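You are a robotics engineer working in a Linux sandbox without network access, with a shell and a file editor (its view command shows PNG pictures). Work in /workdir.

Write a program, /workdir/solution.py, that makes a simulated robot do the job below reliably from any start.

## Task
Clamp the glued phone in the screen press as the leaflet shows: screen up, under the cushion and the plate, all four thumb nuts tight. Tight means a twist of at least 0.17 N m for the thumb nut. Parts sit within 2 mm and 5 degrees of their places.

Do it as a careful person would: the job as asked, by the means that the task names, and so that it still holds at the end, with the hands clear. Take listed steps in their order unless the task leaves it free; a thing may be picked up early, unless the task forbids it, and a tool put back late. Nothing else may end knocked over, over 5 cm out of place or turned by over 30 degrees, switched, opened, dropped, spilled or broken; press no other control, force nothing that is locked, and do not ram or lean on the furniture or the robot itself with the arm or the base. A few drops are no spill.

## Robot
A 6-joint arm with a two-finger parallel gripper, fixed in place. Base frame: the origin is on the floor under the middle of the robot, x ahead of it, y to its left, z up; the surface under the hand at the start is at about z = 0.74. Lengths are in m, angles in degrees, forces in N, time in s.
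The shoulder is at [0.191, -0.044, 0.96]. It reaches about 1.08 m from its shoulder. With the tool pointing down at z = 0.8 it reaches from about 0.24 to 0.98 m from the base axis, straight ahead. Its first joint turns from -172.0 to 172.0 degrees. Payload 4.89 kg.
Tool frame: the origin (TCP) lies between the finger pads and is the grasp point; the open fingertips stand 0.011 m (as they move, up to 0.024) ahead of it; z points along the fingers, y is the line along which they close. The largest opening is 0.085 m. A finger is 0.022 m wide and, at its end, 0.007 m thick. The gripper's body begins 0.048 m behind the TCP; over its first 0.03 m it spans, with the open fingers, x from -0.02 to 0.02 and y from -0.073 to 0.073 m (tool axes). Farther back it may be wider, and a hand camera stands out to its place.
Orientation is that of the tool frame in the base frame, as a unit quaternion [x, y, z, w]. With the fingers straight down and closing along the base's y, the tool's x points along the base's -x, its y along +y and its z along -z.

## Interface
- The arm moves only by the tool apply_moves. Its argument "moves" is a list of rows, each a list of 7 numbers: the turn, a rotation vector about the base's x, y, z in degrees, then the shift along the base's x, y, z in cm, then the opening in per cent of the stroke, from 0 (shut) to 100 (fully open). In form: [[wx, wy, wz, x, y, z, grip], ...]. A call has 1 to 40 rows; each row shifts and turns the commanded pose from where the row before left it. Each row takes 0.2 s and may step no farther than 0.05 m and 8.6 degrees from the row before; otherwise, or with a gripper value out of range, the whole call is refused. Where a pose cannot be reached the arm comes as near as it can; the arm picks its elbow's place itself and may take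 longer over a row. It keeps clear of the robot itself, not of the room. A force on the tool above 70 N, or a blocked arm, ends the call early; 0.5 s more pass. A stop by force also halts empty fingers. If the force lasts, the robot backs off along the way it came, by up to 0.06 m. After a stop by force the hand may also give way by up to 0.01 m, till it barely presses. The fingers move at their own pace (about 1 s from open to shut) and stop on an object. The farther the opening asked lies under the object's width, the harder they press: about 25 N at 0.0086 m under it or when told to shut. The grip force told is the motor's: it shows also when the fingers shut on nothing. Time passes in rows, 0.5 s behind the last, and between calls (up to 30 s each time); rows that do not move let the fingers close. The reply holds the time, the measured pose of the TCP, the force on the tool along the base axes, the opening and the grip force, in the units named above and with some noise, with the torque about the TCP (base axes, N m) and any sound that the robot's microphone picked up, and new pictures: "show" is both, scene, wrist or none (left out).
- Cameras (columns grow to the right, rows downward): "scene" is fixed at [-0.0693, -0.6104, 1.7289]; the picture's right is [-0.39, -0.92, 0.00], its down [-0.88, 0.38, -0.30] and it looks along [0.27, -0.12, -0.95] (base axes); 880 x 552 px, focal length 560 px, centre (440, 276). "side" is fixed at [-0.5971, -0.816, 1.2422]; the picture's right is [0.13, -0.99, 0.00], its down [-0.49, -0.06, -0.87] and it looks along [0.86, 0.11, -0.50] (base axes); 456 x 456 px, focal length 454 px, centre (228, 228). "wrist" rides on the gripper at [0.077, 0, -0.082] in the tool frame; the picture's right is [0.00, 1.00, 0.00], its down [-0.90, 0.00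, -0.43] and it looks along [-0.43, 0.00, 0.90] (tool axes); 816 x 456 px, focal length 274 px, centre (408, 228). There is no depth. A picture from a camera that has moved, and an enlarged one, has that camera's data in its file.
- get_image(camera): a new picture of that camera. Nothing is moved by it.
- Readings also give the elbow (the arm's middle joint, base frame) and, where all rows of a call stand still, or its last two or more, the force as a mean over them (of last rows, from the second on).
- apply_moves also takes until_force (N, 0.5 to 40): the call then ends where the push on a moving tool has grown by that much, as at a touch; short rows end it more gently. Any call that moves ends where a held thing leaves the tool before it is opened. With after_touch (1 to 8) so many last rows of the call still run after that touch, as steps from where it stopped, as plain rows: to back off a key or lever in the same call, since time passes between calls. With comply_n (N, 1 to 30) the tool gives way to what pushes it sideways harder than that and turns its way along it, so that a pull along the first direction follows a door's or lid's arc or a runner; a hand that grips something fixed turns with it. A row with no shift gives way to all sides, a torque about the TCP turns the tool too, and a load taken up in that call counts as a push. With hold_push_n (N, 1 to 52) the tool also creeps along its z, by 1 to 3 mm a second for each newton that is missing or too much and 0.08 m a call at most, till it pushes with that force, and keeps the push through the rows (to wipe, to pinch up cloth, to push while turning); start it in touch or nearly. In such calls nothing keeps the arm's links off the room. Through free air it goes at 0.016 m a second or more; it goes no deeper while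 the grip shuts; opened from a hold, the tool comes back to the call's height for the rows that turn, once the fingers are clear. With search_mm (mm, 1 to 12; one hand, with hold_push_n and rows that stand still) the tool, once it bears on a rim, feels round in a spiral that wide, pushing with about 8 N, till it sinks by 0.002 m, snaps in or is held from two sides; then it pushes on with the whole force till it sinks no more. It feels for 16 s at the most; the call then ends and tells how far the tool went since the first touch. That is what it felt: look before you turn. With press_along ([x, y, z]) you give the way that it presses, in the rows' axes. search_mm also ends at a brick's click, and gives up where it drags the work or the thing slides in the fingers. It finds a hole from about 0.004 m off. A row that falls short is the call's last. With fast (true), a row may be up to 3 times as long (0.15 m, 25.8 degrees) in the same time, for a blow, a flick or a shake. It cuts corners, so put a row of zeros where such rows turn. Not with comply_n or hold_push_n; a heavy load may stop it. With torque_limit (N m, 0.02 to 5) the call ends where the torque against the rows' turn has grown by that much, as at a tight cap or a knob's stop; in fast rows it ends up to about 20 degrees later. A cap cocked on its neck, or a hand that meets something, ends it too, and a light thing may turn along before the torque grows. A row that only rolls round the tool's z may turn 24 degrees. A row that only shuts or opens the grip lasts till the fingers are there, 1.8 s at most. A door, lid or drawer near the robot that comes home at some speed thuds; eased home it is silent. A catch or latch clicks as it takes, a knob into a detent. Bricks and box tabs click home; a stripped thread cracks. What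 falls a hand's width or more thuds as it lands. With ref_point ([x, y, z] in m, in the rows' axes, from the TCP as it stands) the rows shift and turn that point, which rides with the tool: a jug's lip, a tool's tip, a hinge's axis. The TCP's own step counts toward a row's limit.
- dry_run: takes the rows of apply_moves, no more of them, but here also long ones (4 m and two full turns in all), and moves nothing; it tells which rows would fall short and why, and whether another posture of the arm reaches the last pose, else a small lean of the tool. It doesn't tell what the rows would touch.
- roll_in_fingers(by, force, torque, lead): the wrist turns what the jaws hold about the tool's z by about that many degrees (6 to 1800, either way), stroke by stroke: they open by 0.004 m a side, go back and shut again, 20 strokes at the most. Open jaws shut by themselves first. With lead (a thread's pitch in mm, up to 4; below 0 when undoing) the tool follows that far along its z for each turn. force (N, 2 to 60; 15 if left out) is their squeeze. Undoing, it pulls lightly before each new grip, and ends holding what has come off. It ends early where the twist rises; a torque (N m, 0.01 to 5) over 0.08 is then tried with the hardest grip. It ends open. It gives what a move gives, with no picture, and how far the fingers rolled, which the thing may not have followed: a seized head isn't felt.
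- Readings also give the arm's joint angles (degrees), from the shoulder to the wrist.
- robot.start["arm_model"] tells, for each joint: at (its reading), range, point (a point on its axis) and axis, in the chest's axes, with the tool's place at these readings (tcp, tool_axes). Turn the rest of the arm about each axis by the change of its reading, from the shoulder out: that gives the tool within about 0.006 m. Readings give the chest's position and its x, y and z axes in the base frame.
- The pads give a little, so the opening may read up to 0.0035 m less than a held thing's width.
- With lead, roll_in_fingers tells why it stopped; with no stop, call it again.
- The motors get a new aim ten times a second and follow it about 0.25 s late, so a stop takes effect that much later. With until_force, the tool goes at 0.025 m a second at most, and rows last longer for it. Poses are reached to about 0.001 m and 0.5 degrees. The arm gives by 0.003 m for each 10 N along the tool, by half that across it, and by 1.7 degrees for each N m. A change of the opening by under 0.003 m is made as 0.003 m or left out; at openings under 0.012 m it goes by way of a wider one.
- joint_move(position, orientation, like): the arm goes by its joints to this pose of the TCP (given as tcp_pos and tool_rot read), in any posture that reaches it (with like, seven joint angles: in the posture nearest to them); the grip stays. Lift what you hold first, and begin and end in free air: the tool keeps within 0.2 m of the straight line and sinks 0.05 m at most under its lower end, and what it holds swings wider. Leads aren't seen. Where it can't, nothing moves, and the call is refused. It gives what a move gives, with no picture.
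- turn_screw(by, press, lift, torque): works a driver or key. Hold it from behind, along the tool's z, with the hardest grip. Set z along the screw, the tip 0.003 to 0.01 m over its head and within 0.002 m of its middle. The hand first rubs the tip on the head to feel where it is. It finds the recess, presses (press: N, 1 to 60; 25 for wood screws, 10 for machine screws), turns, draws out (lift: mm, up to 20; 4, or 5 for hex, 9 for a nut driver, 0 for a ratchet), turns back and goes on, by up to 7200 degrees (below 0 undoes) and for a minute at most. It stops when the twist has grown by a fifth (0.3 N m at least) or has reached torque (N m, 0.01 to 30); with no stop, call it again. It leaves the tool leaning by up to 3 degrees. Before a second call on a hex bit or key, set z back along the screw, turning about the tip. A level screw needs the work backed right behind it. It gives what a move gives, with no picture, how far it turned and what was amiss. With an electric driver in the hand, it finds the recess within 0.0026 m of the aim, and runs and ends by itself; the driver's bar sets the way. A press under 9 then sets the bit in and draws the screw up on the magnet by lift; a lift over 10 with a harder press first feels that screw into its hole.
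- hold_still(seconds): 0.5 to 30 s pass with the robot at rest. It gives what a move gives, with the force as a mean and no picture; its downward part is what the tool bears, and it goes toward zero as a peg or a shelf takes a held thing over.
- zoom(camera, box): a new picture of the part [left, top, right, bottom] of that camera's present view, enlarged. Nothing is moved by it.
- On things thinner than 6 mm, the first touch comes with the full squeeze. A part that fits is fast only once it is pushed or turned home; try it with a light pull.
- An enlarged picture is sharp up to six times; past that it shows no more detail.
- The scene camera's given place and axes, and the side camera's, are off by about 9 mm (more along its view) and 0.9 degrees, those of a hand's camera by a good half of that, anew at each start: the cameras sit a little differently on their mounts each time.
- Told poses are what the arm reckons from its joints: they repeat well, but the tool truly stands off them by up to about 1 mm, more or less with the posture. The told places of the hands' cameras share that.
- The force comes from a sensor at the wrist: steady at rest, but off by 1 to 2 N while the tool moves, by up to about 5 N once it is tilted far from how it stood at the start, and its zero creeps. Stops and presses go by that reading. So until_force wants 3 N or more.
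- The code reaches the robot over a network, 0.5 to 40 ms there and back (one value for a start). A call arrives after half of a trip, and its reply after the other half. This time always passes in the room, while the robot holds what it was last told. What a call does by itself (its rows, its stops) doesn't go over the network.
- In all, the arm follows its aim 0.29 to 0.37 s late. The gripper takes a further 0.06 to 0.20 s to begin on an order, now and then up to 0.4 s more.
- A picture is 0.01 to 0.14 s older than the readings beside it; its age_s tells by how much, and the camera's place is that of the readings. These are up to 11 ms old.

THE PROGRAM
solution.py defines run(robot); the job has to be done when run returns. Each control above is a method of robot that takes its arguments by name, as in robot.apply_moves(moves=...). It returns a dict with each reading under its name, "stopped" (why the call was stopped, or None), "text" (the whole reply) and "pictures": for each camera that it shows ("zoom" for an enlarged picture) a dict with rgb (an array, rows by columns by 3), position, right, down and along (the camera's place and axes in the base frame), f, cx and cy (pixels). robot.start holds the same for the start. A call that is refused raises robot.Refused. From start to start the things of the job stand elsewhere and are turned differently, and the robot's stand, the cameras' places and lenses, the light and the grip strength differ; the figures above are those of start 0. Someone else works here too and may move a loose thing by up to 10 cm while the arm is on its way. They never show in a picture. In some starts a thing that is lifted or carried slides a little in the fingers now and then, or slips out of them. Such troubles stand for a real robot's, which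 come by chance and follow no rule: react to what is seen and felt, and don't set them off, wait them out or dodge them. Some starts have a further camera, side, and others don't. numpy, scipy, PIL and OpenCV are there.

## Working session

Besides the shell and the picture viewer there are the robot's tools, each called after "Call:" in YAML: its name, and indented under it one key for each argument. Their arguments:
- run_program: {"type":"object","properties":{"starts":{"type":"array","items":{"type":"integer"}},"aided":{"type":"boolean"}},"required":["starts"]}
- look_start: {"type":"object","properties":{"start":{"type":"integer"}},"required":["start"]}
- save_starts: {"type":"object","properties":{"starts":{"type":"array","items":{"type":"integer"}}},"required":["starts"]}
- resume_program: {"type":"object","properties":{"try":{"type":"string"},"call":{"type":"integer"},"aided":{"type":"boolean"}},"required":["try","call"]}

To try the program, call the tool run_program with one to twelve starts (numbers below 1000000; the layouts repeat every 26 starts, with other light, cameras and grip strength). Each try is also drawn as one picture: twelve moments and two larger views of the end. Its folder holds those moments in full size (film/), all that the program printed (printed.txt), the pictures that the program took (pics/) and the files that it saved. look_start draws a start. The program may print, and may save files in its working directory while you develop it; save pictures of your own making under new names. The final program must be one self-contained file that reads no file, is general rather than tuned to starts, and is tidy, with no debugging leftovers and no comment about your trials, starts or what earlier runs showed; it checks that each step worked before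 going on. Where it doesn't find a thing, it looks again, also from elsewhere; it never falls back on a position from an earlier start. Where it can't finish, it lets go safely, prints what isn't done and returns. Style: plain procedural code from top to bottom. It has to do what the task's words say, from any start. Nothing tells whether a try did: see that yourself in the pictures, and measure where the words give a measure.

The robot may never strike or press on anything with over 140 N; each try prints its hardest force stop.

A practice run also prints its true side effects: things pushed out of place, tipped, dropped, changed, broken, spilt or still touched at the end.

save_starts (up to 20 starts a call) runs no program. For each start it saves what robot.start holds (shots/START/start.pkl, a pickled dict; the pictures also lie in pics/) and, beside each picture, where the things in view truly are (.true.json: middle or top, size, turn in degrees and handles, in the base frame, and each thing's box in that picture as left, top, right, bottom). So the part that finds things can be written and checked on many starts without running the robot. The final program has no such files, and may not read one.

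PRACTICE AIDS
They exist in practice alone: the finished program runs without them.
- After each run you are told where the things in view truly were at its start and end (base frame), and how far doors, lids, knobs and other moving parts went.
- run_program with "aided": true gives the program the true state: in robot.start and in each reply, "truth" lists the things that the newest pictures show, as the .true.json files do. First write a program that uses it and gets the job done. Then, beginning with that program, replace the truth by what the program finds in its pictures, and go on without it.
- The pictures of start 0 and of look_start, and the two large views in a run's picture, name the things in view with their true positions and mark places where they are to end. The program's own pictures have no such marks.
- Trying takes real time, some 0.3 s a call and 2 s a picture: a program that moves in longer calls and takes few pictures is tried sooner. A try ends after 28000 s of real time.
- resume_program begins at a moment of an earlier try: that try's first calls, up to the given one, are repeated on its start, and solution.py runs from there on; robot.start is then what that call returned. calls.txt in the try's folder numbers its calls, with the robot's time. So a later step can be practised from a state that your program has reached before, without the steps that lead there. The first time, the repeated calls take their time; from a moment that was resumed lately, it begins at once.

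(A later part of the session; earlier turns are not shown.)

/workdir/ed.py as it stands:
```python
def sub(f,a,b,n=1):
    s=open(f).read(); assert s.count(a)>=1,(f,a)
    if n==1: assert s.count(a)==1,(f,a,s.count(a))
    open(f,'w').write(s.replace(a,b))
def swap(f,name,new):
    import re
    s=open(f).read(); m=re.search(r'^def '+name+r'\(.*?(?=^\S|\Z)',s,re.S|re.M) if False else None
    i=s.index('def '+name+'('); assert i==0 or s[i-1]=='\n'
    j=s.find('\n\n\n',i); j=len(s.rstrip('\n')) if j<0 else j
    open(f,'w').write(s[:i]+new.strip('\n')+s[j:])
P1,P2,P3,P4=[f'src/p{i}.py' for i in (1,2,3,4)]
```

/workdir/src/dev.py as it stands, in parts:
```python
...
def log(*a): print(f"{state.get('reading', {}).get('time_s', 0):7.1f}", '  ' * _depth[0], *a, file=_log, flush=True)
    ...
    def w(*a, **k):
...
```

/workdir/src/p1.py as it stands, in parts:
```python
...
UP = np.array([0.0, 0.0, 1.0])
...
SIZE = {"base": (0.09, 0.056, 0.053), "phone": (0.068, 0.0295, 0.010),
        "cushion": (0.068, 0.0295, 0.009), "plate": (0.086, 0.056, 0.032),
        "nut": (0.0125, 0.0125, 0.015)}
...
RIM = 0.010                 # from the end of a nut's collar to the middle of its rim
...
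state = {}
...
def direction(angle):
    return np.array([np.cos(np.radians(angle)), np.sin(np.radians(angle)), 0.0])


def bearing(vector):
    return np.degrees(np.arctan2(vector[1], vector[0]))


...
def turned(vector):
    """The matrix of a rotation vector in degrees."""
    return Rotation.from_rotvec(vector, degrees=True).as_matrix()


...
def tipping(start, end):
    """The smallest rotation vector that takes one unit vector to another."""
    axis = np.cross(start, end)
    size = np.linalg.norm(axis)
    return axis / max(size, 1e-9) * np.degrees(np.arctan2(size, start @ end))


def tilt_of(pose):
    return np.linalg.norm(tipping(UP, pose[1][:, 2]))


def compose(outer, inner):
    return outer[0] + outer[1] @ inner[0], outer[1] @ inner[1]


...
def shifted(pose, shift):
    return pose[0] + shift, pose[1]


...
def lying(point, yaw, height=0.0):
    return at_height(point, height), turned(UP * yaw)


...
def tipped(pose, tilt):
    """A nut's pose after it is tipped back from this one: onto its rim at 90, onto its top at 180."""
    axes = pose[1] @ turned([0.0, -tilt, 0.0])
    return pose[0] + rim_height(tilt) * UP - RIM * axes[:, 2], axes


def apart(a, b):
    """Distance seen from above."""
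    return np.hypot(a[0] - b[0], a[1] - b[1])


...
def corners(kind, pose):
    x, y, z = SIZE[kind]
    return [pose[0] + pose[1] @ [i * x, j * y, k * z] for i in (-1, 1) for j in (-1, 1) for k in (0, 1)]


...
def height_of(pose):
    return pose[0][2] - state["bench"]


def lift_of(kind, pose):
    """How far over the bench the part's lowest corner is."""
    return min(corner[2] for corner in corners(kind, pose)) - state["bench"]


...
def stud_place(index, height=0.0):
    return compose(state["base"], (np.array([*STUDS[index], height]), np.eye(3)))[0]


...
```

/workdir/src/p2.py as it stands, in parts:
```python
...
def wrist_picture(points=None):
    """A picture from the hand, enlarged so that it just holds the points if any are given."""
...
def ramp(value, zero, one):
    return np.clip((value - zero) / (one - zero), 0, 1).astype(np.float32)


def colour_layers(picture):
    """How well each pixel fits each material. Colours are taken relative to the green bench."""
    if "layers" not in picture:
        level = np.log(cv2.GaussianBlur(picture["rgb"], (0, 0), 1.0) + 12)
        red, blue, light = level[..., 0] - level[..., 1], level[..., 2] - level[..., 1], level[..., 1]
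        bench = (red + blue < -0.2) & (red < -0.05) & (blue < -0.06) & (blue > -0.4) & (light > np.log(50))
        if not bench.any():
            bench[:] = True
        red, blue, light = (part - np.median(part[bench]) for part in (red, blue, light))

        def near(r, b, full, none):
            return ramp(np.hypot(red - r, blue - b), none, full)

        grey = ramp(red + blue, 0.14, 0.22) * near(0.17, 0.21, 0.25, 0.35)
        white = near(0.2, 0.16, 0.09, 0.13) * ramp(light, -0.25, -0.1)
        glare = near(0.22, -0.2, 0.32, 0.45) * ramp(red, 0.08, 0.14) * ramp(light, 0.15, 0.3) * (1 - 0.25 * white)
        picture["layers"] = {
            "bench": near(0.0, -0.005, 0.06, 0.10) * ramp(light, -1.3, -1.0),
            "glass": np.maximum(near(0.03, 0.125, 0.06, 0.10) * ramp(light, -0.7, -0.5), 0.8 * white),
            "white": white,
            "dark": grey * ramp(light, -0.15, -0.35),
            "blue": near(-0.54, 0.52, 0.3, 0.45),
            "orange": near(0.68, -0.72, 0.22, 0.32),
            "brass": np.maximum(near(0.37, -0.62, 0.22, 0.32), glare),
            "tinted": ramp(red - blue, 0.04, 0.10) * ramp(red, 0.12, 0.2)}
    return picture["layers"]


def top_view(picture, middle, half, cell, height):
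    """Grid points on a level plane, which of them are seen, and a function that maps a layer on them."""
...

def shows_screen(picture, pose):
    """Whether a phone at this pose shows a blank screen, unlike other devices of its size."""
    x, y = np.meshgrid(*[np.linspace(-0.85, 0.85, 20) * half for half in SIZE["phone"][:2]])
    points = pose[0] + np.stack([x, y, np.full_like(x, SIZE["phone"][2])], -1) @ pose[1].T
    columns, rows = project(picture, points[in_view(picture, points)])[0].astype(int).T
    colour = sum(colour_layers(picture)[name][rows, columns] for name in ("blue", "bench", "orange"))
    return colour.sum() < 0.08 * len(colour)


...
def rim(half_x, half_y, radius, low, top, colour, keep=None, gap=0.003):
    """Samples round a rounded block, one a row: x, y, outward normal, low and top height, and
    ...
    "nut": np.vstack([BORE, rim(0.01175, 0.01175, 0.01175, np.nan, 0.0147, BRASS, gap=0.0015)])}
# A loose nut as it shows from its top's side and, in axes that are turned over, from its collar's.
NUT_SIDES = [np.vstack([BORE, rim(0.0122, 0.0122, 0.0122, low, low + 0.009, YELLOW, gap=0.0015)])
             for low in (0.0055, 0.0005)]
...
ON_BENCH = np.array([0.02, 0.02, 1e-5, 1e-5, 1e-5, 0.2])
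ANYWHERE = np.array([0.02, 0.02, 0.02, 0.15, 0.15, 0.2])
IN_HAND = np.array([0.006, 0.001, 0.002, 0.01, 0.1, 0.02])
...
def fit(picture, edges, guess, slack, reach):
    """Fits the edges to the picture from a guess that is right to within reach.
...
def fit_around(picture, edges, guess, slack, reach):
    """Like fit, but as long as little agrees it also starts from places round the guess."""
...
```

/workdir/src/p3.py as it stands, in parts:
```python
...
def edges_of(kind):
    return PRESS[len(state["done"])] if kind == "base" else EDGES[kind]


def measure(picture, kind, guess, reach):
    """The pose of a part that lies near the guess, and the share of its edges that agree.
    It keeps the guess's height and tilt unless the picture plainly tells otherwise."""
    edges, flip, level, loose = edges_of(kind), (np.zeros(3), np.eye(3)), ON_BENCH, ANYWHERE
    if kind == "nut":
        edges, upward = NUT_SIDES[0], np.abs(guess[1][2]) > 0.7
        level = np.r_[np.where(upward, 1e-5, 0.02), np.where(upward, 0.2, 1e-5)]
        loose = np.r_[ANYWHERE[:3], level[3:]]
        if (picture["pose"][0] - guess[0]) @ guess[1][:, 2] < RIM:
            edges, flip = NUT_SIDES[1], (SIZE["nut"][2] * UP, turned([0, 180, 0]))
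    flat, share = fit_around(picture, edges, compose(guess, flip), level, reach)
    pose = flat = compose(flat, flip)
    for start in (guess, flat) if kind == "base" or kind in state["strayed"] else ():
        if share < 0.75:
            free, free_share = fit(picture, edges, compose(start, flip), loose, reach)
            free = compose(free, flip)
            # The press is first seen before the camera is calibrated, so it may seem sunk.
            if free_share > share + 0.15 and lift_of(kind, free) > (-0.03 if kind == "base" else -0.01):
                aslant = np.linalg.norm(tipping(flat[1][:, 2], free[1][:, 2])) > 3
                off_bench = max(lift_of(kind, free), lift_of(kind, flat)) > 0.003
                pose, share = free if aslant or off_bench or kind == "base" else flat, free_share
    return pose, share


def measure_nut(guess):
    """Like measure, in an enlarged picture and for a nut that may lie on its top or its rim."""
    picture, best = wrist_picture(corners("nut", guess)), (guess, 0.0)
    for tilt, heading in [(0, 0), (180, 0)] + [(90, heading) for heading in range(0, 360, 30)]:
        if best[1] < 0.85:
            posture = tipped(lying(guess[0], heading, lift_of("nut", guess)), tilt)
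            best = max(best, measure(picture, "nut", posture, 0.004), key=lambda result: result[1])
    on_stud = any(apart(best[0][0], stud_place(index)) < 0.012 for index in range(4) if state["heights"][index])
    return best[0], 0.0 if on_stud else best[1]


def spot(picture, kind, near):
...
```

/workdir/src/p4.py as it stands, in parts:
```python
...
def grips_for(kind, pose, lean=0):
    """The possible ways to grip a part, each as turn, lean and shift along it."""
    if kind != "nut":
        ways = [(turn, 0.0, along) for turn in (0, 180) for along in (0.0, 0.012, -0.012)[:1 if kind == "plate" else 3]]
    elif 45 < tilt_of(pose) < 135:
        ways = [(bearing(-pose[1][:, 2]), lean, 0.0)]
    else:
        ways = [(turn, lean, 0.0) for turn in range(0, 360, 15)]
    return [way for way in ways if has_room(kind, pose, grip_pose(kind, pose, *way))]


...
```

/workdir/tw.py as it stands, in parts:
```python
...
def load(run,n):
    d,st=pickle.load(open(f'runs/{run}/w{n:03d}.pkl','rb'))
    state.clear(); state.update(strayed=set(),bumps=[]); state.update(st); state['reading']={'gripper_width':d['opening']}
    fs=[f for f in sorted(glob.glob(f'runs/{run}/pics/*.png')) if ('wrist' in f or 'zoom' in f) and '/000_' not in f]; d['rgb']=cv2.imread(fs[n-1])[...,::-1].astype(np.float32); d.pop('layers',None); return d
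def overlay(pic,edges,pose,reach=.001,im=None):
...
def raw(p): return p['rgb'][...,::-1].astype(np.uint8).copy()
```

```bash
cd /workdir && grep -v -E "^ *[0-9.]* *(fit|sightings)" runs/018_start5/log.txt | cut -c1-200; cat runs/018_start5/printed.txt
```

```text
   54.2  find nut
   58.2    go (0.6004,-0.1784,0.8447 y-60.0 t0.0) miss [0.2 0.3 0.1] 0.3 4.0s j7 -152 cl 0.145
   58.2      measure_nut (0.6059,-0.1689,0.7397 y0.0 t0.0) -> [(0.6053,-0.1679,0.7397 y3.9 t0.0) 0.986]
   58.2    spot pic1 nut (0.6004,-0.1784,0.7400 y0.0 t0.0) -> (0.6053,-0.1679,0.7397 y3.9 t0.0)
   58.2  <- (0.6053,-0.1679,0.7397 y3.9 t0.0)
   58.2  TRUTH start {'name': 'thumb nut', 'centre': [0.661, -0.14, 0.747], 'size': [0.025, 0.025, 0.015], 'yaw': -95.0, 'tilt': 0, 'foot_top_z': [0.74, 0.755]}
   58.2  TRUTH start {'name': 'thumb nut', 'centre': [0.606, -0.167, 0.747], 'size': [0.025, 0.025, 0.015], 'yaw': -165.0, 'tilt': 0, 'foot_top_z': [0.74, 0.755]}
   58.2  pick nut (0.6053,-0.1679,0.7397 y3.9 t0.0) [[30 60 0] [45 60 0] [60 60 0] [75 60 0] [90 60 0] [105 60 0]]
   63.8    go (0.6226,-0.1632,0.8447 y-165.0 t60.0) miss [-1.2 -0.5 -0.1] 0.49 5.6s j7 -18 cl 0.060
   65.2    go (0.6226,-0.1632,0.7863 y-165.0 t60.0) miss [-0.1  0.  -0.1] 0.25 1.4s j7 -18 cl 0.031
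   68.2    send 12 {'until_force': 4.0} (0.6241,-0.1634,0.7618 y-165.0 t60.2) F [-2.5, -3.1, 0.7] w 0.0388 
   71.2  put_down
   76.5    go (0.7194,-0.2212,0.8447 y-85.0 t30.0) miss [-0.9 -1.   0.2] 0.22 5.3s j7 -136 cl 0.096
   80.5    send 17 {'until_force': 4.0} (0.7207,-0.2199,0.7786 y-84.6 t30.1) F [-0.2, 0.3, 0.2] w 0.0248 
   82.9    send 12 {'until_force': 3.0} (0.7193,-0.2213,0.7715 y-85.1 t30.1) F [-0.2, 1.1, 1.0] w 0.0248 stopped in row 10: the force on the tool changed by as much as was ask
   85.3  find nut
   87.1    go (0.7192,-0.2190,0.8447 y-85.0 t0.0) miss [0.3 0.1 0.4] 0.17 1.8s j7 -124 cl 0.144
   87.1      measure_nut (0.7207,-0.2075,0.7397 y0.0 t0.0) -> [(0.7195,-0.1999,0.7522 y-85.0 t90.0) 0.7174]
   87.1    spot pic4 nut (0.7192,-0.2190,0.7522 y-85.0 t90.0) -> (0.7195,-0.1999,0.7522 y-85.0 t90.0)
   87.1  <- (0.7195,-0.1999,0.7522 y-85.0 t90.0)
   87.1  TRUTH side {'name': 'thumb nut', 'centre': [0.661, -0.14, 0.747], 'size': [0.025, 0.025, 0.015], 'yaw': -95.0, 'tilt': 0, 'foot_top_z': [0.74, 0.755]}
   87.1  TRUTH side {'name': 'thumb nut', 'centre': [0.721, -0.207, 0.753], 'size': [0.025, 0.025, 0.015], 'yaw': -175.0, 'tilt': 90, 'foot_top_z': [0.738, 0.767]}
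   87.1  TRUTH side {'name': 'thumb nut', 'centre': [0.827, -0.288, 0.747], 'size': [0.025, 0.025, 0.015], 'yaw': -63.0, 'tilt': 0, 'foot_top_z': [0.74, 0.755]}
   87.1  top [ 8.93703889e-02 -9.95998461e-01 -4.88754040e-09]
   99.5  go (0.7195,-0.1999,0.8447 y0.0 t0.0) miss [ 0.5 -1.7  0.1] 0.34 12.4s j7 152 cl 0.134
   99.5    measure_nut (0.6590,-0.1404,0.7397 y0.0 t0.0) -> [(0.6598,-0.1401,0.7397 y0.6 t0.0) 1]
   99.5  spot pic6 nut (0.7195,-0.1999,0.7397 y0.0 t0.0) -> (0.6598,-0.1401,0.7397 y0.6 t0.0)
  101.8  go (0.7195,-0.1999,0.8447 y45.0 t0.0) miss [-0.6  0.3  0.3] 0.08 2.3s j7 107 cl 0.129
  101.8    measure_nut (0.7210,-0.2104,0.7397 y0.0 t0.0) -> [(0.7195,-0.1998,0.7522 y-85.6 t90.0) 0.6917]
  101.8  spot pic8 nut (0.7195,-0.1999,0.7397 y0.0 t0.0) -> (0.7195,-0.1998,0.7522 y-85.6 t90.0)
  106.1  go (0.7195,-0.1999,0.8447 y90.0 t0.0) miss [ 0.  -0.1 -0.4] 0.23 4.3s j7 62 cl 0.135
  106.1    measure_nut (0.7210,-0.2104,0.7397 y0.0 t0.0) -> [(0.7198,-0.1998,0.7522 y-84.9 t90.0) 0.7531]
  106.1  spot pic10 nut (0.7195,-0.1999,0.7397 y0.0 t0.0) -> (0.7198,-0.1998,0.7522 y-84.9 t90.0)
  110.1  go (0.7195,-0.1999,0.8447 y135.0 t0.0) miss [-0.1 -0.1  0.6] 0.33 4.0s j7 17 cl 0.129
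  110.1    measure_nut (0.7210,-0.2104,0.7397 y0.0 t0.0) -> [(0.7196,-0.1997,0.7522 y-84.8 t90.0) 0.7136]
  110.1  spot pic12 nut (0.7195,-0.1999,0.7397 y0.0 t0.0) -> (0.7196,-0.1997,0.7522 y-84.8 t90.0)
  114.4  go (0.7195,-0.1999,0.8447 y180.0 t0.0) miss [ 0.2 -0.1 -0.4] 0.11 4.3s j7 -28 cl 0.145
  114.4    measure_nut (0.6610,-0.1404,0.7397 y0.0 t0.0) -> [(0.6601,-0.1407,0.7397 y1.0 t0.0) 0.9428]
  114.4  spot pic14 nut (0.7195,-0.1999,0.7397 y0.0 t0.0) -> (0.6601,-0.1407,0.7397 y1.0 t0.0)
  116.7  go (0.7195,-0.1999,0.8447 y-135.0 t0.0) miss [ 0.3 -0.1  0.4] 0.23 2.3s j7 -73 cl 0.145
  116.7    measure_nut (0.6610,-0.1404,0.7397 y0.0 t0.0) -> [(0.6601,-0.1404,0.7397 y-1.1 t0.0) 0.9718]
  116.7  spot pic16 nut (0.7195,-0.1999,0.7397 y0.0 t0.0) -> (0.6601,-0.1404,0.7397 y-1.1 t0.0)
  119.0  go (0.7195,-0.1999,0.8447 y-90.0 t0.0) miss [ 0.   0.3 -0.8] 0.11 2.3s j7 -118 cl 0.135
  119.0    measure_nut (0.7210,-0.2064,0.7397 y0.0 t0.0) -> [(0.7215,-0.2197,0.7522 y94.8 t90.0) 0.6793]
  119.0  spot pic18 nut (0.7195,-0.1999,0.7397 y0.0 t0.0) -> (0.7215,-0.2197,0.7522 y94.8 t90.0)
  123.3  go (0.7195,-0.1999,0.8447 y-45.0 t0.0) miss [-0.3  0.4  0.2] 0.18 4.3s j7 -163 cl 0.129
  123.3    measure_nut (0.7190,-0.2084,0.7397 y0.0 t0.0) -> [(0.7196,-0.2000,0.7522 y95.2 t90.0) 0.584]
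  123.3    measure_nut (0.6590,-0.1384,0.7397 y0.0 t0.0) -> [(0.6600,-0.1403,0.7397 y-3.3 t0.0) 1]
  123.3  spot pic20 nut (0.7195,-0.1999,0.7397 y0.0 t0.0) -> (0.6600,-0.1403,0.7397 y-3.3 t0.0)
  123.3  TRUTH side {'name': 'thumb nut', 'centre': [0.661, -0.14, 0.747], 'size': [0.025, 0.025, 0.015], 'yaw': -95.0, 'tilt': 0, 'foot_top_z': [0.74, 0.755]}
  123.3  TRUTH side {'name': 'thumb nut', 'centre': [0.721, -0.207, 0.753], 'size': [0.025, 0.025, 0.015], 'yaw': -175.0, 'tilt': 90, 'foot_top_z': [0.738, 0.767]}
  123.3  TRUTH side {'name': 'thumb nut', 'centre': [0.827, -0.288, 0.747], 'size': [0.025, 0.025, 0.015], 'yaw': -63.0, 'tilt': 0, 'foot_top_z': [0.74, 0.755]}
  123.3  find nut
  126.9    go (0.7195,-0.1999,0.8447 y-55.0 t0.0) miss [-0.3  0.4  0.1] 0.17 3.6s j7 -153 cl 0.127
  126.9      measure_nut (0.7190,-0.2064,0.7397 y0.0 t0.0) -> [(0.7195,-0.1998,0.7522 y94.8 t90.0) 0.6736]
  126.9    spot pic23 nut (0.7195,-0.1999,0.7522 y-85.0 t90.0) -> (0.7195,-0.1998,0.7522 y94.8 t90.0)
  126.9  <- (0.7195,-0.1998,0.7522 y94.8 t90.0)
  126.9  ok True
  126.9  pick nut (0.7195,-0.1998,0.7522 y94.8 t90.0) [[-85.07 60 0]]
  132.4    go (0.7188,-0.1915,0.8447 y-85.1 t60.0) miss [ 0.2 -0.2  0.1] 0.2 5.5s j7 -119 cl 0.102
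  133.8    go (0.7188,-0.1915,0.7863 y-85.1 t60.0) miss [ 0.1 -0.5  0. ] 0.19 1.4s j7 -119 cl 0.044
  137.0    send 12 {'until_force': 4.0} (0.7194,-0.1904,0.7619 y-84.7 t60.0) F [-1.8, -2.9, -1.2] w 0.0393 
  140.0  put_down
  152.1    go (0.7818,-0.1477,0.8447 y34.7 t60.0) miss [-0.4 -0.3 -0.1] 0.32 12.1s j7 121 cl 0.086
  156.5    send 19 {'until_force': 4.0} (0.7820,-0.1479,0.7713 y35.0 t59.7) F [-0.5, 1.2, 0.1] w 0.0245 
  159.4    send 14 {'until_force': 3.0} (0.7820,-0.1478,0.7621 y35.0 t60.1) F [-0.7, 1.2, 1.4] w 0.0245 stopped in row 12: the force on the tool changed by as much as was ask
  161.6  find nut
  164.2    go (0.7893,-0.1425,0.8447 y34.7 t0.0) miss [0.3 0.2 0.4] 0.42 2.6s j7 124 cl 0.057
  164.2      measure_nut (0.7948,-0.1390,0.7397 y0.0 t0.0) -> [(0.8054,-0.1311,0.7522 y-147.9 t90.0) 0.6894]
  164.2    spot pic26 nut (0.7893,-0.1425,0.7522 y34.7 t90.0) -> (0.8054,-0.1311,0.7522 y-147.9 t90.0)
  164.2  <- (0.8054,-0.1311,0.7522 y-147.9 t90.0)
  164.2  TRUTH over {'name': 'thumb nut', 'centre': [0.661, -0.14, 0.747], 'size': [0.025, 0.025, 0.015], 'yaw': -95.0, 'tilt': 0, 'foot_top_z': [0.74, 0.755]}
  164.2  TRUTH over {'name': 'thumb nut', 'centre': [0.796, -0.138, 0.752], 'size': [0.025, 0.025, 0.015], 'yaw': -55.0, 'tilt': 90, 'foot_top_z': [0.737, 0.767]}
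  164.2  top [-8.25290893e-01 -5.64707837e-01 -5.30832996e-09]
  170.8  go (0.8054,-0.1311,0.8447 y0.0 t0.0) miss [ 0.3 -0.4 -0.7] 0.2 6.6s j7 160 cl 0.035
  170.8    measure_nut (0.7949,-0.1376,0.7397 y0.0 t0.0) -> [(0.7890,-0.1425,0.7522 y34.7 t90.0) 0.6939]
  170.8  spot pic28 nut (0.8054,-0.1311,0.7397 y0.0 t0.0) -> (0.7890,-0.1425,0.7522 y34.7 t90.0)
  177.5  go (0.8054,-0.1311,0.8447 y45.0 t0.0) miss [1.  0.4 0.3] 0.12 6.7s j7 115 cl 0.051
  177.5    measure_nut (0.7949,-0.1376,0.7397 y0.0 t0.0) -> [(0.7892,-0.1424,0.7522 y34.7 t90.0) 0.6643]
  177.5  spot pic30 nut (0.8054,-0.1311,0.7397 y0.0 t0.0) -> (0.7892,-0.1424,0.7522 y34.7 t90.0)
  184.1  go (0.8054,-0.1311,0.8447 y90.0 t0.0) miss [-0.9  0.3 -0.2] 0.4 6.6s j7 70 cl 0.036
  184.1    measure_nut (0.7949,-0.1396,0.7397 y0.0 t0.0) -> [(0.8053,-0.1308,0.7522 y-144.7 t90.0) 0.6105]
  184.1    measure_nut (0.6629,-0.1396,0.7397 y0.0 t0.0) -> [(0.6597,-0.1409,0.7397 y-2.5 t0.0) 0.986]
  184.1  spot pic32 nut (0.8054,-0.1311,0.7397 y0.0 t0.0) -> (0.6597,-0.1409,0.7397 y-2.5 t0.0)
  190.8  go (0.8054,-0.1311,0.8447 y135.0 t0.0) miss [ 0.3 -0.3 -0.4] 0.23 6.7s j7 25 cl 0.046
  190.8    measure_nut (0.7969,-0.1376,0.7397 y0.0 t0.0) -> [(0.8060,-0.1315,0.7522 y33.8 t90.0) 0.5528]
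  190.8    measure_nut (0.6629,-0.1396,0.7397 y0.0 t0.0) -> [(0.6601,-0.1406,0.7397 y5.7 t0.0) 1]
  190.8  spot pic35 nut (0.8054,-0.1311,0.7397 y0.0 t0.0) -> (0.6601,-0.1406,0.7397 y5.7 t0.0)
  197.4  go (0.8054,-0.1311,0.8447 y180.0 t0.0) miss [ 0.2 -0.   0.4] 0.34 6.6s j7 -20 cl 0.062
  197.4    measure_nut (0.7969,-0.1356,0.7397 y0.0 t0.0) -> [(0.7926,-0.1423,0.7433 y38.8 t90.0) 0.5556]
  197.4    measure_nut (0.8249,-0.2796,0.7397 y0.0 t0.0) -> [(0.8265,-0.2886,0.7397 y5.8 t0.0) 0.9296]
  197.4  spot pic38 nut (0.8054,-0.1311,0.7397 y0.0 t0.0) -> (0.8265,-0.2886,0.7397 y5.8 t0.0)
  204.3  go (0.8054,-0.1311,0.8447 y-135.0 t0.0) miss [-0.2  0.6 -0.5] 0.38 6.9s j7 -65 cl 0.062
  204.3    measure_nut (0.7969,-0.1376,0.7397 y0.0 t0.0) -> [(0.7889,-0.1424,0.7517 y40.6 t90.0) 0.7265]
  204.3  spot pic41 nut (0.8054,-0.1311,0.7397 y0.0 t0.0) -> (0.7889,-0.1424,0.7517 y40.6 t90.0)
  211.1  go (0.8054,-0.1311,0.8447 y-90.0 t0.0) miss [ 0.8 -0.   0. ] 0.16 6.8s j7 -110 cl 0.036
  211.1    measure_nut (0.7969,-0.1376,0.7397 y0.0 t0.0) -> [(0.7888,-0.1426,0.7522 y34.8 t90.0) 0.4689]
  211.1    measure_nut (0.6629,-0.1416,0.7397 y0.0 t0.0) -> [(0.6600,-0.1406,0.7397 y-4.7 t0.0) 1]
  211.1  spot pic43 nut (0.8054,-0.1311,0.7397 y0.0 t0.0) -> (0.6600,-0.1406,0.7397 y-4.7 t0.0)
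  216.7  go (0.8054,-0.1311,0.8447 y-45.0 t0.0) miss [ 0.1 -0.3  0.2] 0.46 5.6s j7 -155 cl 0.046
  216.7    measure_nut (0.7949,-0.1356,0.7397 y0.0 t0.0) -> [(0.7861,-0.1409,0.7455 y-140.9 t90.0) 0.6054]
  216.7    measure_nut (0.8054,-0.1311,0.7397 y0.0 t0.0) -> [(0.7885,-0.1427,0.7522 y34.0 t90.0) 0.6236]
  216.7    measure_nut (0.8029,-0.1416,0.7567 y0.0 t0.0) -> [(0.7865,-0.1410,0.7489 y-151.9 t90.0) 0.6248]
  216.7    measure_nut (0.8069,-0.1456,0.7697 y0.0 t0.0) -> [(0.7998,-0.1536,0.7822 y-145.8 t90.0) 0.4025]
  216.7    measure_nut (0.8149,-0.1476,0.7837 y0.0 t0.0) -> [(0.7858,-0.1405,0.7458 y-146.6 t90.0) 0.5932]
  216.7  spot pic46 nut (0.8054,-0.1311,0.7397 y0.0 t0.0) -> (0.7865,-0.1410,0.7489 y-151.9 t90.0)
  216.7  TRUTH over {'name': 'thumb nut', 'centre': [0.661, -0.14, 0.747], 'size': [0.025, 0.025, 0.015], 'yaw': -95.0, 'tilt': 0, 'foot_top_z': [0.74, 0.755]}
  216.7  TRUTH over {'name': 'thumb nut', 'centre': [0.796, -0.138, 0.752], 'size': [0.025, 0.025, 0.015], 'yaw': -55.0, 'tilt': 90, 'foot_top_z': [0.737, 0.767]}
  216.7  find nut
  238.2    go (0.8054,-0.1311,0.8447 y-57.9 t0.0) miss [-0.1 -0.3  0.2] 0.47 21.5s j7 -143 cl 0.039
  238.2      measure_nut (0.7949,-0.1356,0.7397 y0.0 t0.0) -> [(0.7885,-0.1421,0.7522 y-147.1 t90.0) 0.5197]
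  238.2      measure_nut (0.8054,-0.1311,0.7522 y-147.9 t90.0) -> [(0.7886,-0.1421,0.7522 y-147.1 t90.0) 0.5556]
  238.2      measure_nut (0.8009,-0.1416,0.7567 y0.0 t0.0) -> [(0.7901,-0.1440,0.7599 y-145.9 t90.0) 0.5971]
  238.2      measure_nut (0.8069,-0.1456,0.7697 y0.0 t0.0) -> [(0.7896,-0.1435,0.7577 y-146.6 t90.0) 0.5679]
  238.2      measure_nut (0.8109,-0.1496,0.7837 y0.0 t0.0) -> [(0.7898,-0.1437,0.7583 y-146.4 t90.0) 0.5833]
  238.2    spot pic52 nut (0.8054,-0.1311,0.7522 y-147.9 t90.0) -> (0.7901,-0.1440,0.7599 y-145.9 t90.0)
  238.2  <- (0.7901,-0.1440,0.7599 y-145.9 t90.0)
  238.2  pick nut (0.7901,-0.1440,0.7599 y-145.9 t90.0) [[-146.4 0 0]]
  261.4    go (0.7985,-0.1385,0.8447 y-146.4 t0.0) miss [-0.6  0.5 -0.2] 0.52 23.2s j7 -55 cl 0.070
  262.6    go (0.7985,-0.1385,0.8010 y-146.4 t0.0) miss [ 0.2 -0.1 -0.3] 0.3 1.2s j7 -54 cl 0.049
  264.2    go (0.7973,-0.1368,0.7926 y-146.4 t0.0) miss [0.  0.4 0.8] 0.22 1.6s j7 -54 cl 0.046
  267.4    send 13 {'until_force': 4.0} (0.7974,-0.1365,0.7683 y-146.2 t0.1) F [-0.3, -1.1, 0.1] w 0.0393 
  270.6  put_down
  273.5    go (0.7275,-0.1934,0.8447 y-106.6 t0.0) miss [ 0.6 -0.7 -1. ] 0.17 2.9s j7 -101 cl 0.136
  277.5    send 17 {'until_force': 4.0} (0.7271,-0.1933,0.7776 y-106.6 t0.2) F [0.3, -0.3, -0.5] w 0.024 
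  280.3    send 13 {'until_force': 3.0} (0.7276,-0.1935,0.7683 y-106.6 t0.4) F [0.5, -0.4, -0.3] w 0.024 stopped in row 12: the force on the tool changed by as much as was ask
  282.7  find nut
  284.5    go (0.7246,-0.2032,0.8447 y-106.6 t0.0) miss [-0.3  0.2  0. ] 0.17 1.8s j7 -102 cl 0.144
  284.5      measure_nut (0.7281,-0.1937,0.7397 y0.0 t0.0) -> [(0.7248,-0.2037,0.7522 y-104.0 t90.0) 0.5774]
  284.5      measure_nut (0.6601,-0.1417,0.7397 y0.0 t0.0) -> [(0.6601,-0.1401,0.7397 y-2.0 t0.0) 1]
  284.5    spot pic59 nut (0.7246,-0.2032,0.7522 y-106.6 t90.0) -> (0.6601,-0.1401,0.7397 y-2.0 t0.0)
  284.5  <- (0.6601,-0.1401,0.7397 y-2.0 t0.0)
  284.5  pick nut (0.6601,-0.1401,0.7397 y-2.0 t0.0) [[0 0 0] [15 0 0] [30 0 0] [45 0 0] [60 0 0] [75 0 0]]
  290.8    go (0.6601,-0.1401,0.8447 y-105.0 t0.0) miss [ 0.3 -0.3 -0.5] 0.39 6.3s j7 -101 cl 0.145
  292.2    go (0.6601,-0.1401,0.7908 y-105.0 t0.0) miss [ 0.5 -0.4  0.2] 0.16 1.4s j7 -101 cl 0.091
  295.3    send 12 {'until_force': 4.0} (0.6605,-0.1407,0.7667 y-105.1 t0.1) F [0.3, 0.0, 0.1] w 0.0393 
  298.4  TRUTH held {'name': 'thumb nut', 'centre': [0.661, -0.14, 0.826], 'size': [0.025, 0.025, 0.015], 'yaw': -94.0, 'tilt': 0, 'foot_top_z': [0.818, 0.833]}
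  298.4  TRUTH held {'name': 'thumb nut', 'centre': [0.728, -0.196, 0.752], 'size': [0.025, 0.025, 0.015], 'yaw': -16.0, 'tilt': 90, 'foot_top_z': [0.737, 0.767]}
  298.4  held (-0.0000,-0.0003,0.0268 y0.0 t0.1) w 0.0245
  298.4  put_down
  300.8    go (0.5401,-0.1403,0.8447 y-105.1 t0.1) miss [-0.3 -0.2  0.4] 0.2 2.4s j7 -107 cl 0.145
  305.0    send 18 {'until_force': 4.0} (0.5402,-0.1405,0.7749 y-105.1 t0.3) F [0.6, 0.2, -0.4] w 0.0245 
  307.5    send 13 {'until_force': 3.0} (0.5399,-0.1404,0.7669 y-105.1 t0.3) F [-0.1, 0.1, 0.3] w 0.0245 stopped in row 10: the force on the tool changed by as much as was ask
  309.9  find nut
  311.1    go (0.5404,-0.1404,0.8447 y-105.1 t0.0) miss [ 0.   0.3 -0.4] 0.36 1.2s j7 -107 cl 0.145
  311.1      measure_nut (0.5399,-0.1409,0.7397 y0.0 t0.0) -> [(0.5399,-0.1403,0.7397 y-0.7 t0.0) 0.9718]
  311.1    spot pic64 nut (0.5404,-0.1404,0.7397 y-105.1 t0.0) -> (0.5399,-0.1403,0.7397 y-0.7 t0.0)
  311.1  <- (0.5399,-0.1403,0.7397 y-0.7 t0.0)
  311.1  TRUTH end {'name': 'thumb nut', 'centre': [0.541, -0.14, 0.747], 'size': [0.025, 0.025, 0.015], 'yaw': -94.0, 'tilt': 0, 'foot_top_z': [0.74, 0.755]}
```

View /workdir/runs/018_start5/film.png

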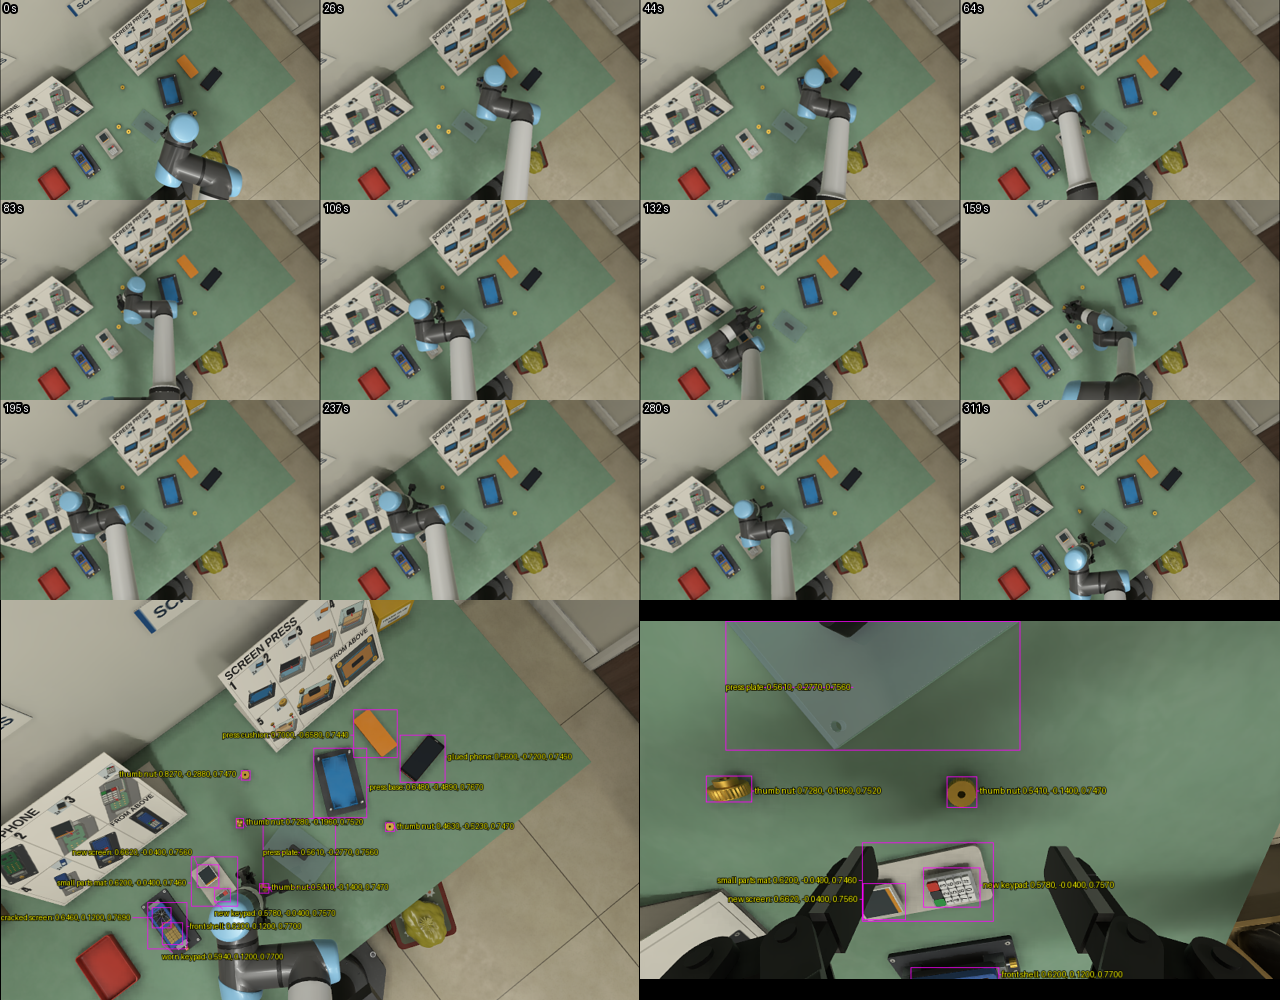

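```bash
cd /workdir && python3 - <<'E'
exec(open('tw.py').read())
ns=[5,9,11,13,19,21,24,27,29,31,33,36,39,42,44,47,53,60]
L=[raw(load('018_start5',n)) for n in ns]
L=[cv2.resize(x,(816,456))[48:408,228:588] for x in L]
for x,n in zip(L,ns): cv2.putText(x,str(n),(5,25),0,.8,(255,255,255),2)
cv2.imwrite('v/a.jpg',cv2.resize(np.vstack([np.hstack(L[i:i+6]) for i in (0,6,12)]),None,fx=.85,fy=.85))
E
```

```text
(no output)
```

View /workdir/v/a.jpg

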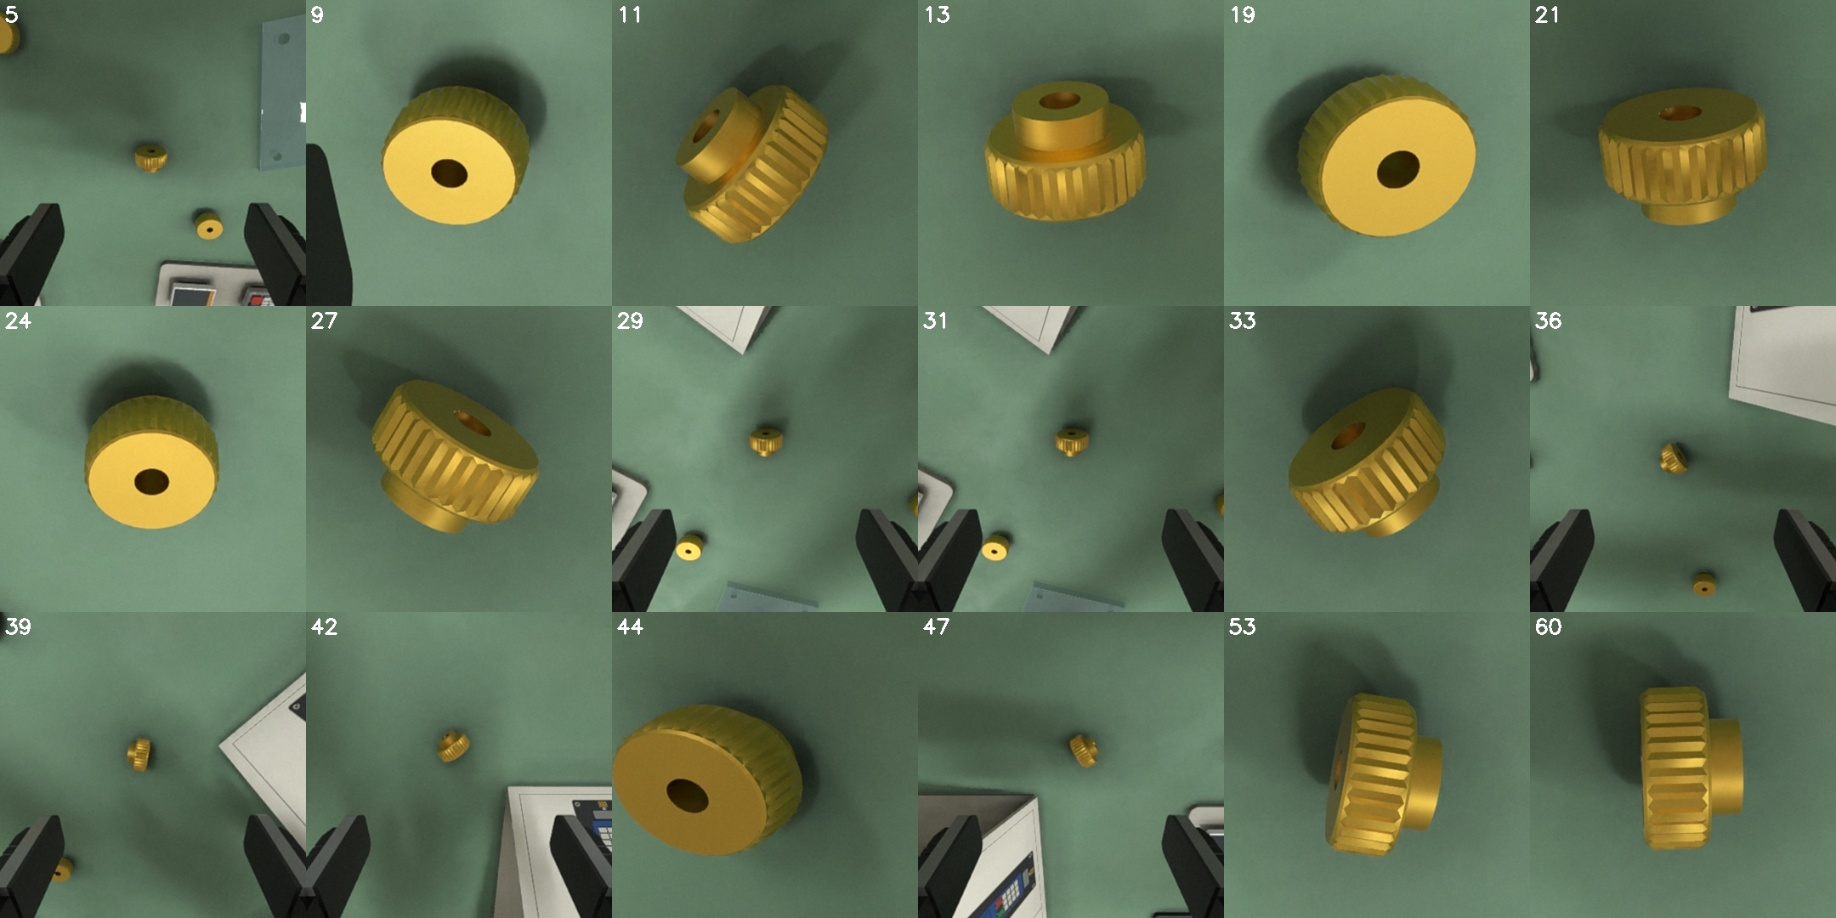

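```bash
cd /workdir && cat > e32.py <<'EOF'
exec(open('ed.py').read())
sub(P2,'''            "tinted":''','''            "yellow": ramp(red - blue, 0.35, 0.7),
            "tinted":''')
sub(P2,'''def shows_screen(''','''def match_on_rim(picture, guess):
    """The pose of a nut that stands on its rim near the guess, and how well its outline agrees, from 0 to 1."""
    cell, eye, middle = 0.0004, picture["pose"][0], guess[0] + RIM * guess[1][:, 2]
    points, _, mapped = top_view(picture, middle, 0.03, cell, middle[2] - state["bench"])
    yellow, results = mapped(colour_layers(picture)["yellow"]), []
    for heading in range(0, 360, 4):
        pose, drawn = tipped(lying(middle, heading, lift_of("nut", guess)), 90), np.zeros_like(yellow)
        for radius, ends in ((0.0123, (0.0053, 0.0147)), (0.0075, (0.0, 0.005))):
            ring = np.array([radius * direction(angle) + z * UP for angle in range(0, 360, 15) for z in ends])
            rays = pose[0] + ring @ pose[1].T - eye
            cells = (eye + rays * (middle[2] - eye[2]) / rays[:, 2:] - points[0, 0])[:, :2] / cell
            cv2.fillConvexPoly(drawn, cv2.convexHull(np.round(cells).astype(np.int32)), 1.0)
        errors = cv2.matchTemplate(yellow, drawn[25:-25, 25:-25], cv2.TM_SQDIFF) / drawn.sum()
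        row, column = np.unravel_index(errors.argmin(), errors.shape)
        results.append((shifted(pose, cell * np.array([column - 25, row - 25, 0])), 1 - 3 * errors.min()))
    return max(results, key=lambda result: result[1])


def shows_screen(''')
sub(P2,'''# A loose nut as it shows from its top's side and, in axes that are turned over, from its collar's.
NUT_SIDES =''','''# The outline of a loose nut that stands upright, and of one that lies on its top.
LOOSE_NUT =''')
sub(P2,'''ANYWHERE = ''','''LEVEL = np.array([0.02, 0.02, 0.02, 1e-5, 1e-5, 0.2])
ANYWHERE = ''')
swap(P3,'measure','''
def measure(picture, kind, guess, reach):
    """The pose of a part that lies near the guess, and the share of its edges that agree.
    It keeps the guess's height and tilt unless the picture plainly tells otherwise."""
    edges, loose, flip = edges_of(kind), ANYWHERE, (np.zeros(3), np.eye(3))
    if kind == "nut":
        if on_rim(guess):
            return match_on_rim(picture, guess)
        edges, loose = LOOSE_NUT[0], LEVEL
        if tilt_of(guess) > 90:
            edges, flip = LOOSE_NUT[1], (SIZE["nut"][2] * UP, turned([0, 180, 0]))
    guess = compose(guess, flip)
    flat, share = fit_around(picture, edges, guess, ON_BENCH, reach)
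    pose = flat
    for start in (guess, flat) if kind == "base" or kind in state["strayed"] else ():
        if share < 0.75:
            free, free_share = fit(picture, edges, start, loose, reach)
            # The press is first seen before the camera is calibrated, so it may seem sunk.
            if free_share > share + 0.15 and lift_of(kind, free) > (-0.03 if kind == "base" else -0.01):
                aslant = np.linalg.norm(tipping(flat[1][:, 2], free[1][:, 2])) > 3
                raised = max(height_of(free), height_of(flat)) > 0.003
                pose, share = free if aslant or raised or kind == "base" else flat, free_share
    return compose(pose, flip), share
''')
swap(P3,'measure_nut','''
def measure_nut(guess):
    """Like measure, in an enlarged picture and for a nut that may also lie on its top or its rim."""
    picture, pose, share = wrist_picture(corners("nut", guess)), guess, 0.0
    for tilt in (0, 180, 90):
        if share < 0.85:
            posture = tipped(lying(guess[0], 0.0, lift_of("nut", guess)), tilt)
            pose, share = max((pose, share), measure(picture, "nut", posture, 0.004), key=lambda result: result[1])
    on_stud = any(apart(pose[0], stud_place(index)) < 0.012 for index in range(4) if state["heights"][index])
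    return pose, 0.0 if on_stud else share
''')
sub(P1,'''def compose(outer''','''def on_rim(pose):
    return 45 < tilt_of(pose) < 135


def compose(outer''')
sub(P4,"    elif 45 < tilt_of(pose) < 135:","    elif on_rim(pose):")
EOF
python3 e32.py; sed -i "s|d\['rgb'\]=cv2.imread(fs\[n-1\])|d['rgb']=cv2.imread(fs[n-1] if len(fs)==len(glob.glob(f'runs/{run}/w*.pkl')) else f'runs/{run}/w{n:03d}.jpg')|" tw.py; cat > t26.py <<'E'
exec(open('tw.py').read())
import re
for l in open('runs/018_start5/log.txt'):
    m=re.search(r'fit w(\d+)',l)
    if m: n=int(m[1])
    m=re.search(r'measure_nut \(([-\d.]+),([-\d.]+),([-\d.]+)',l)
    if m:
        pic=load('018_start5',n); g=np.array([float(x) for x in m.groups()]); t=time.time()
        R=[measure(pic,'nut',tipped(lying(g,0,g[2]-state['bench'] if g[2]>.755 else 0),tl),.004) for tl in (0,180,90)]
        p=R[2][0]
        print(n,g,[round(float(r[1]),2) for r in R],np.round(p[0]+.0075*p[1][:,2],4),round(bearing(p[1][:,2])),round(time.time()-t,1))
E
python3 t26.py
```

```text
2 [ 0.6059 -0.1689  0.7397] [0.94, 0.14, 0.72] [ 0.6063 -0.1705  0.7522] 108 0.6
5 [ 0.7207 -0.2075  0.7397] [0.3, 0.25, 0.85] [ 0.7202 -0.207   0.7522] -88 0.9
7 [ 0.659  -0.1404  0.7397] [1.0, 0.24, 0.83] [ 0.6599 -0.1402  0.7522] -24 0.8
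9 [ 0.721  -0.2104  0.7397] [0.42, 0.24, 0.86] [ 0.7199 -0.2075  0.7522] -84 1.0
11 [ 0.721  -0.2104  0.7397] [0.4, 0.17, 0.87] [ 0.7203 -0.2071  0.7522] -84 0.8
13 [ 0.721  -0.2104  0.7397] [0.38, 0.23, 0.86] [ 0.7205 -0.2075  0.7522] -88 1.0
15 [ 0.661  -0.1404  0.7397] [0.96, 0.11, 0.62] [ 0.6598 -0.1433  0.7522] 80 0.7
17 [ 0.661  -0.1404  0.7397] [1.0, 0.15, 0.86] [ 0.6601 -0.1441  0.7522] 88 0.6
19 [ 0.721  -0.2064  0.7397] [0.29, 0.45, 0.83] [ 0.7205 -0.2071  0.7522] -88 1.0
21 [ 0.719  -0.2084  0.7397] [0.36, 0.22, 0.83] [ 0.7203 -0.2071  0.7522] -84 0.9
22 [ 0.659  -0.1384  0.7397] [1.0, 0.17, 0.78] [ 0.6607 -0.1408  0.7522] -52 0.6
24 [ 0.719  -0.2064  0.7397] [0.36, 0.23, 0.85] [ 0.7201 -0.2071  0.7522] -88 0.9
27 [ 0.7948 -0.139   0.7397] [0.31, 0.26, 0.82] [ 0.7951 -0.1383  0.7522] 32 0.9
29 [ 0.7949 -0.1376  0.7397] [0.28, 0.24, 0.84] [ 0.795  -0.1384  0.7522] 40 0.9
31 [ 0.7949 -0.1376  0.7397] [0.31, 0.18, 0.84] [ 0.7953 -0.1383  0.7522] 36 1.0
33 [ 0.7949 -0.1396  0.7397] [0.36, 0.25, 0.83] [ 0.7948 -0.1381  0.7522] 32 0.8
34 [ 0.6629 -0.1396  0.7397] [0.99, 0.27, 0.81] [ 0.6602 -0.1402  0.7522] 24 0.6
36 [ 0.7969 -0.1376  0.7397] [0.26, 0.24, 0.87] [ 0.7953 -0.1383  0.7522] 36 1.0
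37 [ 0.6629 -0.1396  0.7397] [1.0, 0.59, 0.84] [ 0.6634 -0.1387  0.7522] -148 0.8
39 [ 0.7969 -0.1356  0.7397] [0.35, 0.25, 0.88] [ 0.7949 -0.1383  0.7522] 36 1.1
40 [ 0.8249 -0.2796  0.7397] [0.93, 0.12, 0.78] [ 0.8231 -0.2852  0.7522] -28 0.7
42 [ 0.7969 -0.1376  0.7397] [0.29, 0.19, 0.86] [ 0.7949 -0.1383  0.7522] 36 0.7
44 [ 0.7969 -0.1376  0.7397] [0.35, 0.23, 0.85] [ 0.7948 -0.1381  0.7522] 32 0.8
45 [ 0.6629 -0.1416  0.7397] [1.0, 0.3, 0.82] [ 0.6606 -0.141   0.7522] -24 0.6
47 [ 0.7949 -0.1356  0.7397] [0.35, 0.23, 0.73] [ 0.7949 -0.1383  0.7522] 36 0.8
48 [ 0.8054 -0.1311  0.7397] [0.39, 0.22, 0.8] [ 0.7946 -0.1386  0.7522] 36 1.0
49 [ 0.8029 -0.1416  0.7567] [0.24, 0.26, 0.36] [ 0.8015 -0.1433  0.7692] 44 1.1
50 [ 0.8069 -0.1456  0.7697] [0.25, 0.26, -0.0] [ 0.8072 -0.1471  0.7822] 48 1.0
51 [ 0.8149 -0.1476  0.7837] [0.15, 0.22, -0.39] [ 0.8119 -0.1521  0.7962] 44 0.9
53 [ 0.7949 -0.1356  0.7397] [0.3, 0.24, 0.88] [ 0.7949 -0.1383  0.7522] 36 1.0
54 [ 0.8054 -0.1311  0.7522] [0.32, 0.29, 0.86] [ 0.7946 -0.1386  0.7522] 36 0.9
55 [ 0.8009 -0.1416  0.7567] [0.21, 0.29, 0.39] [ 0.8001 -0.1447  0.7692] 36 1.1
56 [ 0.8069 -0.1456  0.7697] [0.23, 0.22, -0.03] [ 0.8037 -0.1503  0.7822] 36 0.9
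57 [ 0.8109 -0.1496  0.7837] [0.18, 0.26, -0.42] [ 0.808  -0.1557  0.7962] 32 0.8
60 [ 0.7281 -0.1937  0.7397] [0.36, 0.49, 0.85] [ 0.7267 -0.1965  0.7522] 76 0.9
61 [ 0.6601 -0.1417  0.7397] [1.0, 0.15, 0.69] [ 0.6603 -0.1405  0.7522] -76 0.8
65 [ 0.5399 -0.1409  0.7397] [0.97, 0.15, 0.69] [ 0.5395 -0.143   0.7522] 80 0.8
```

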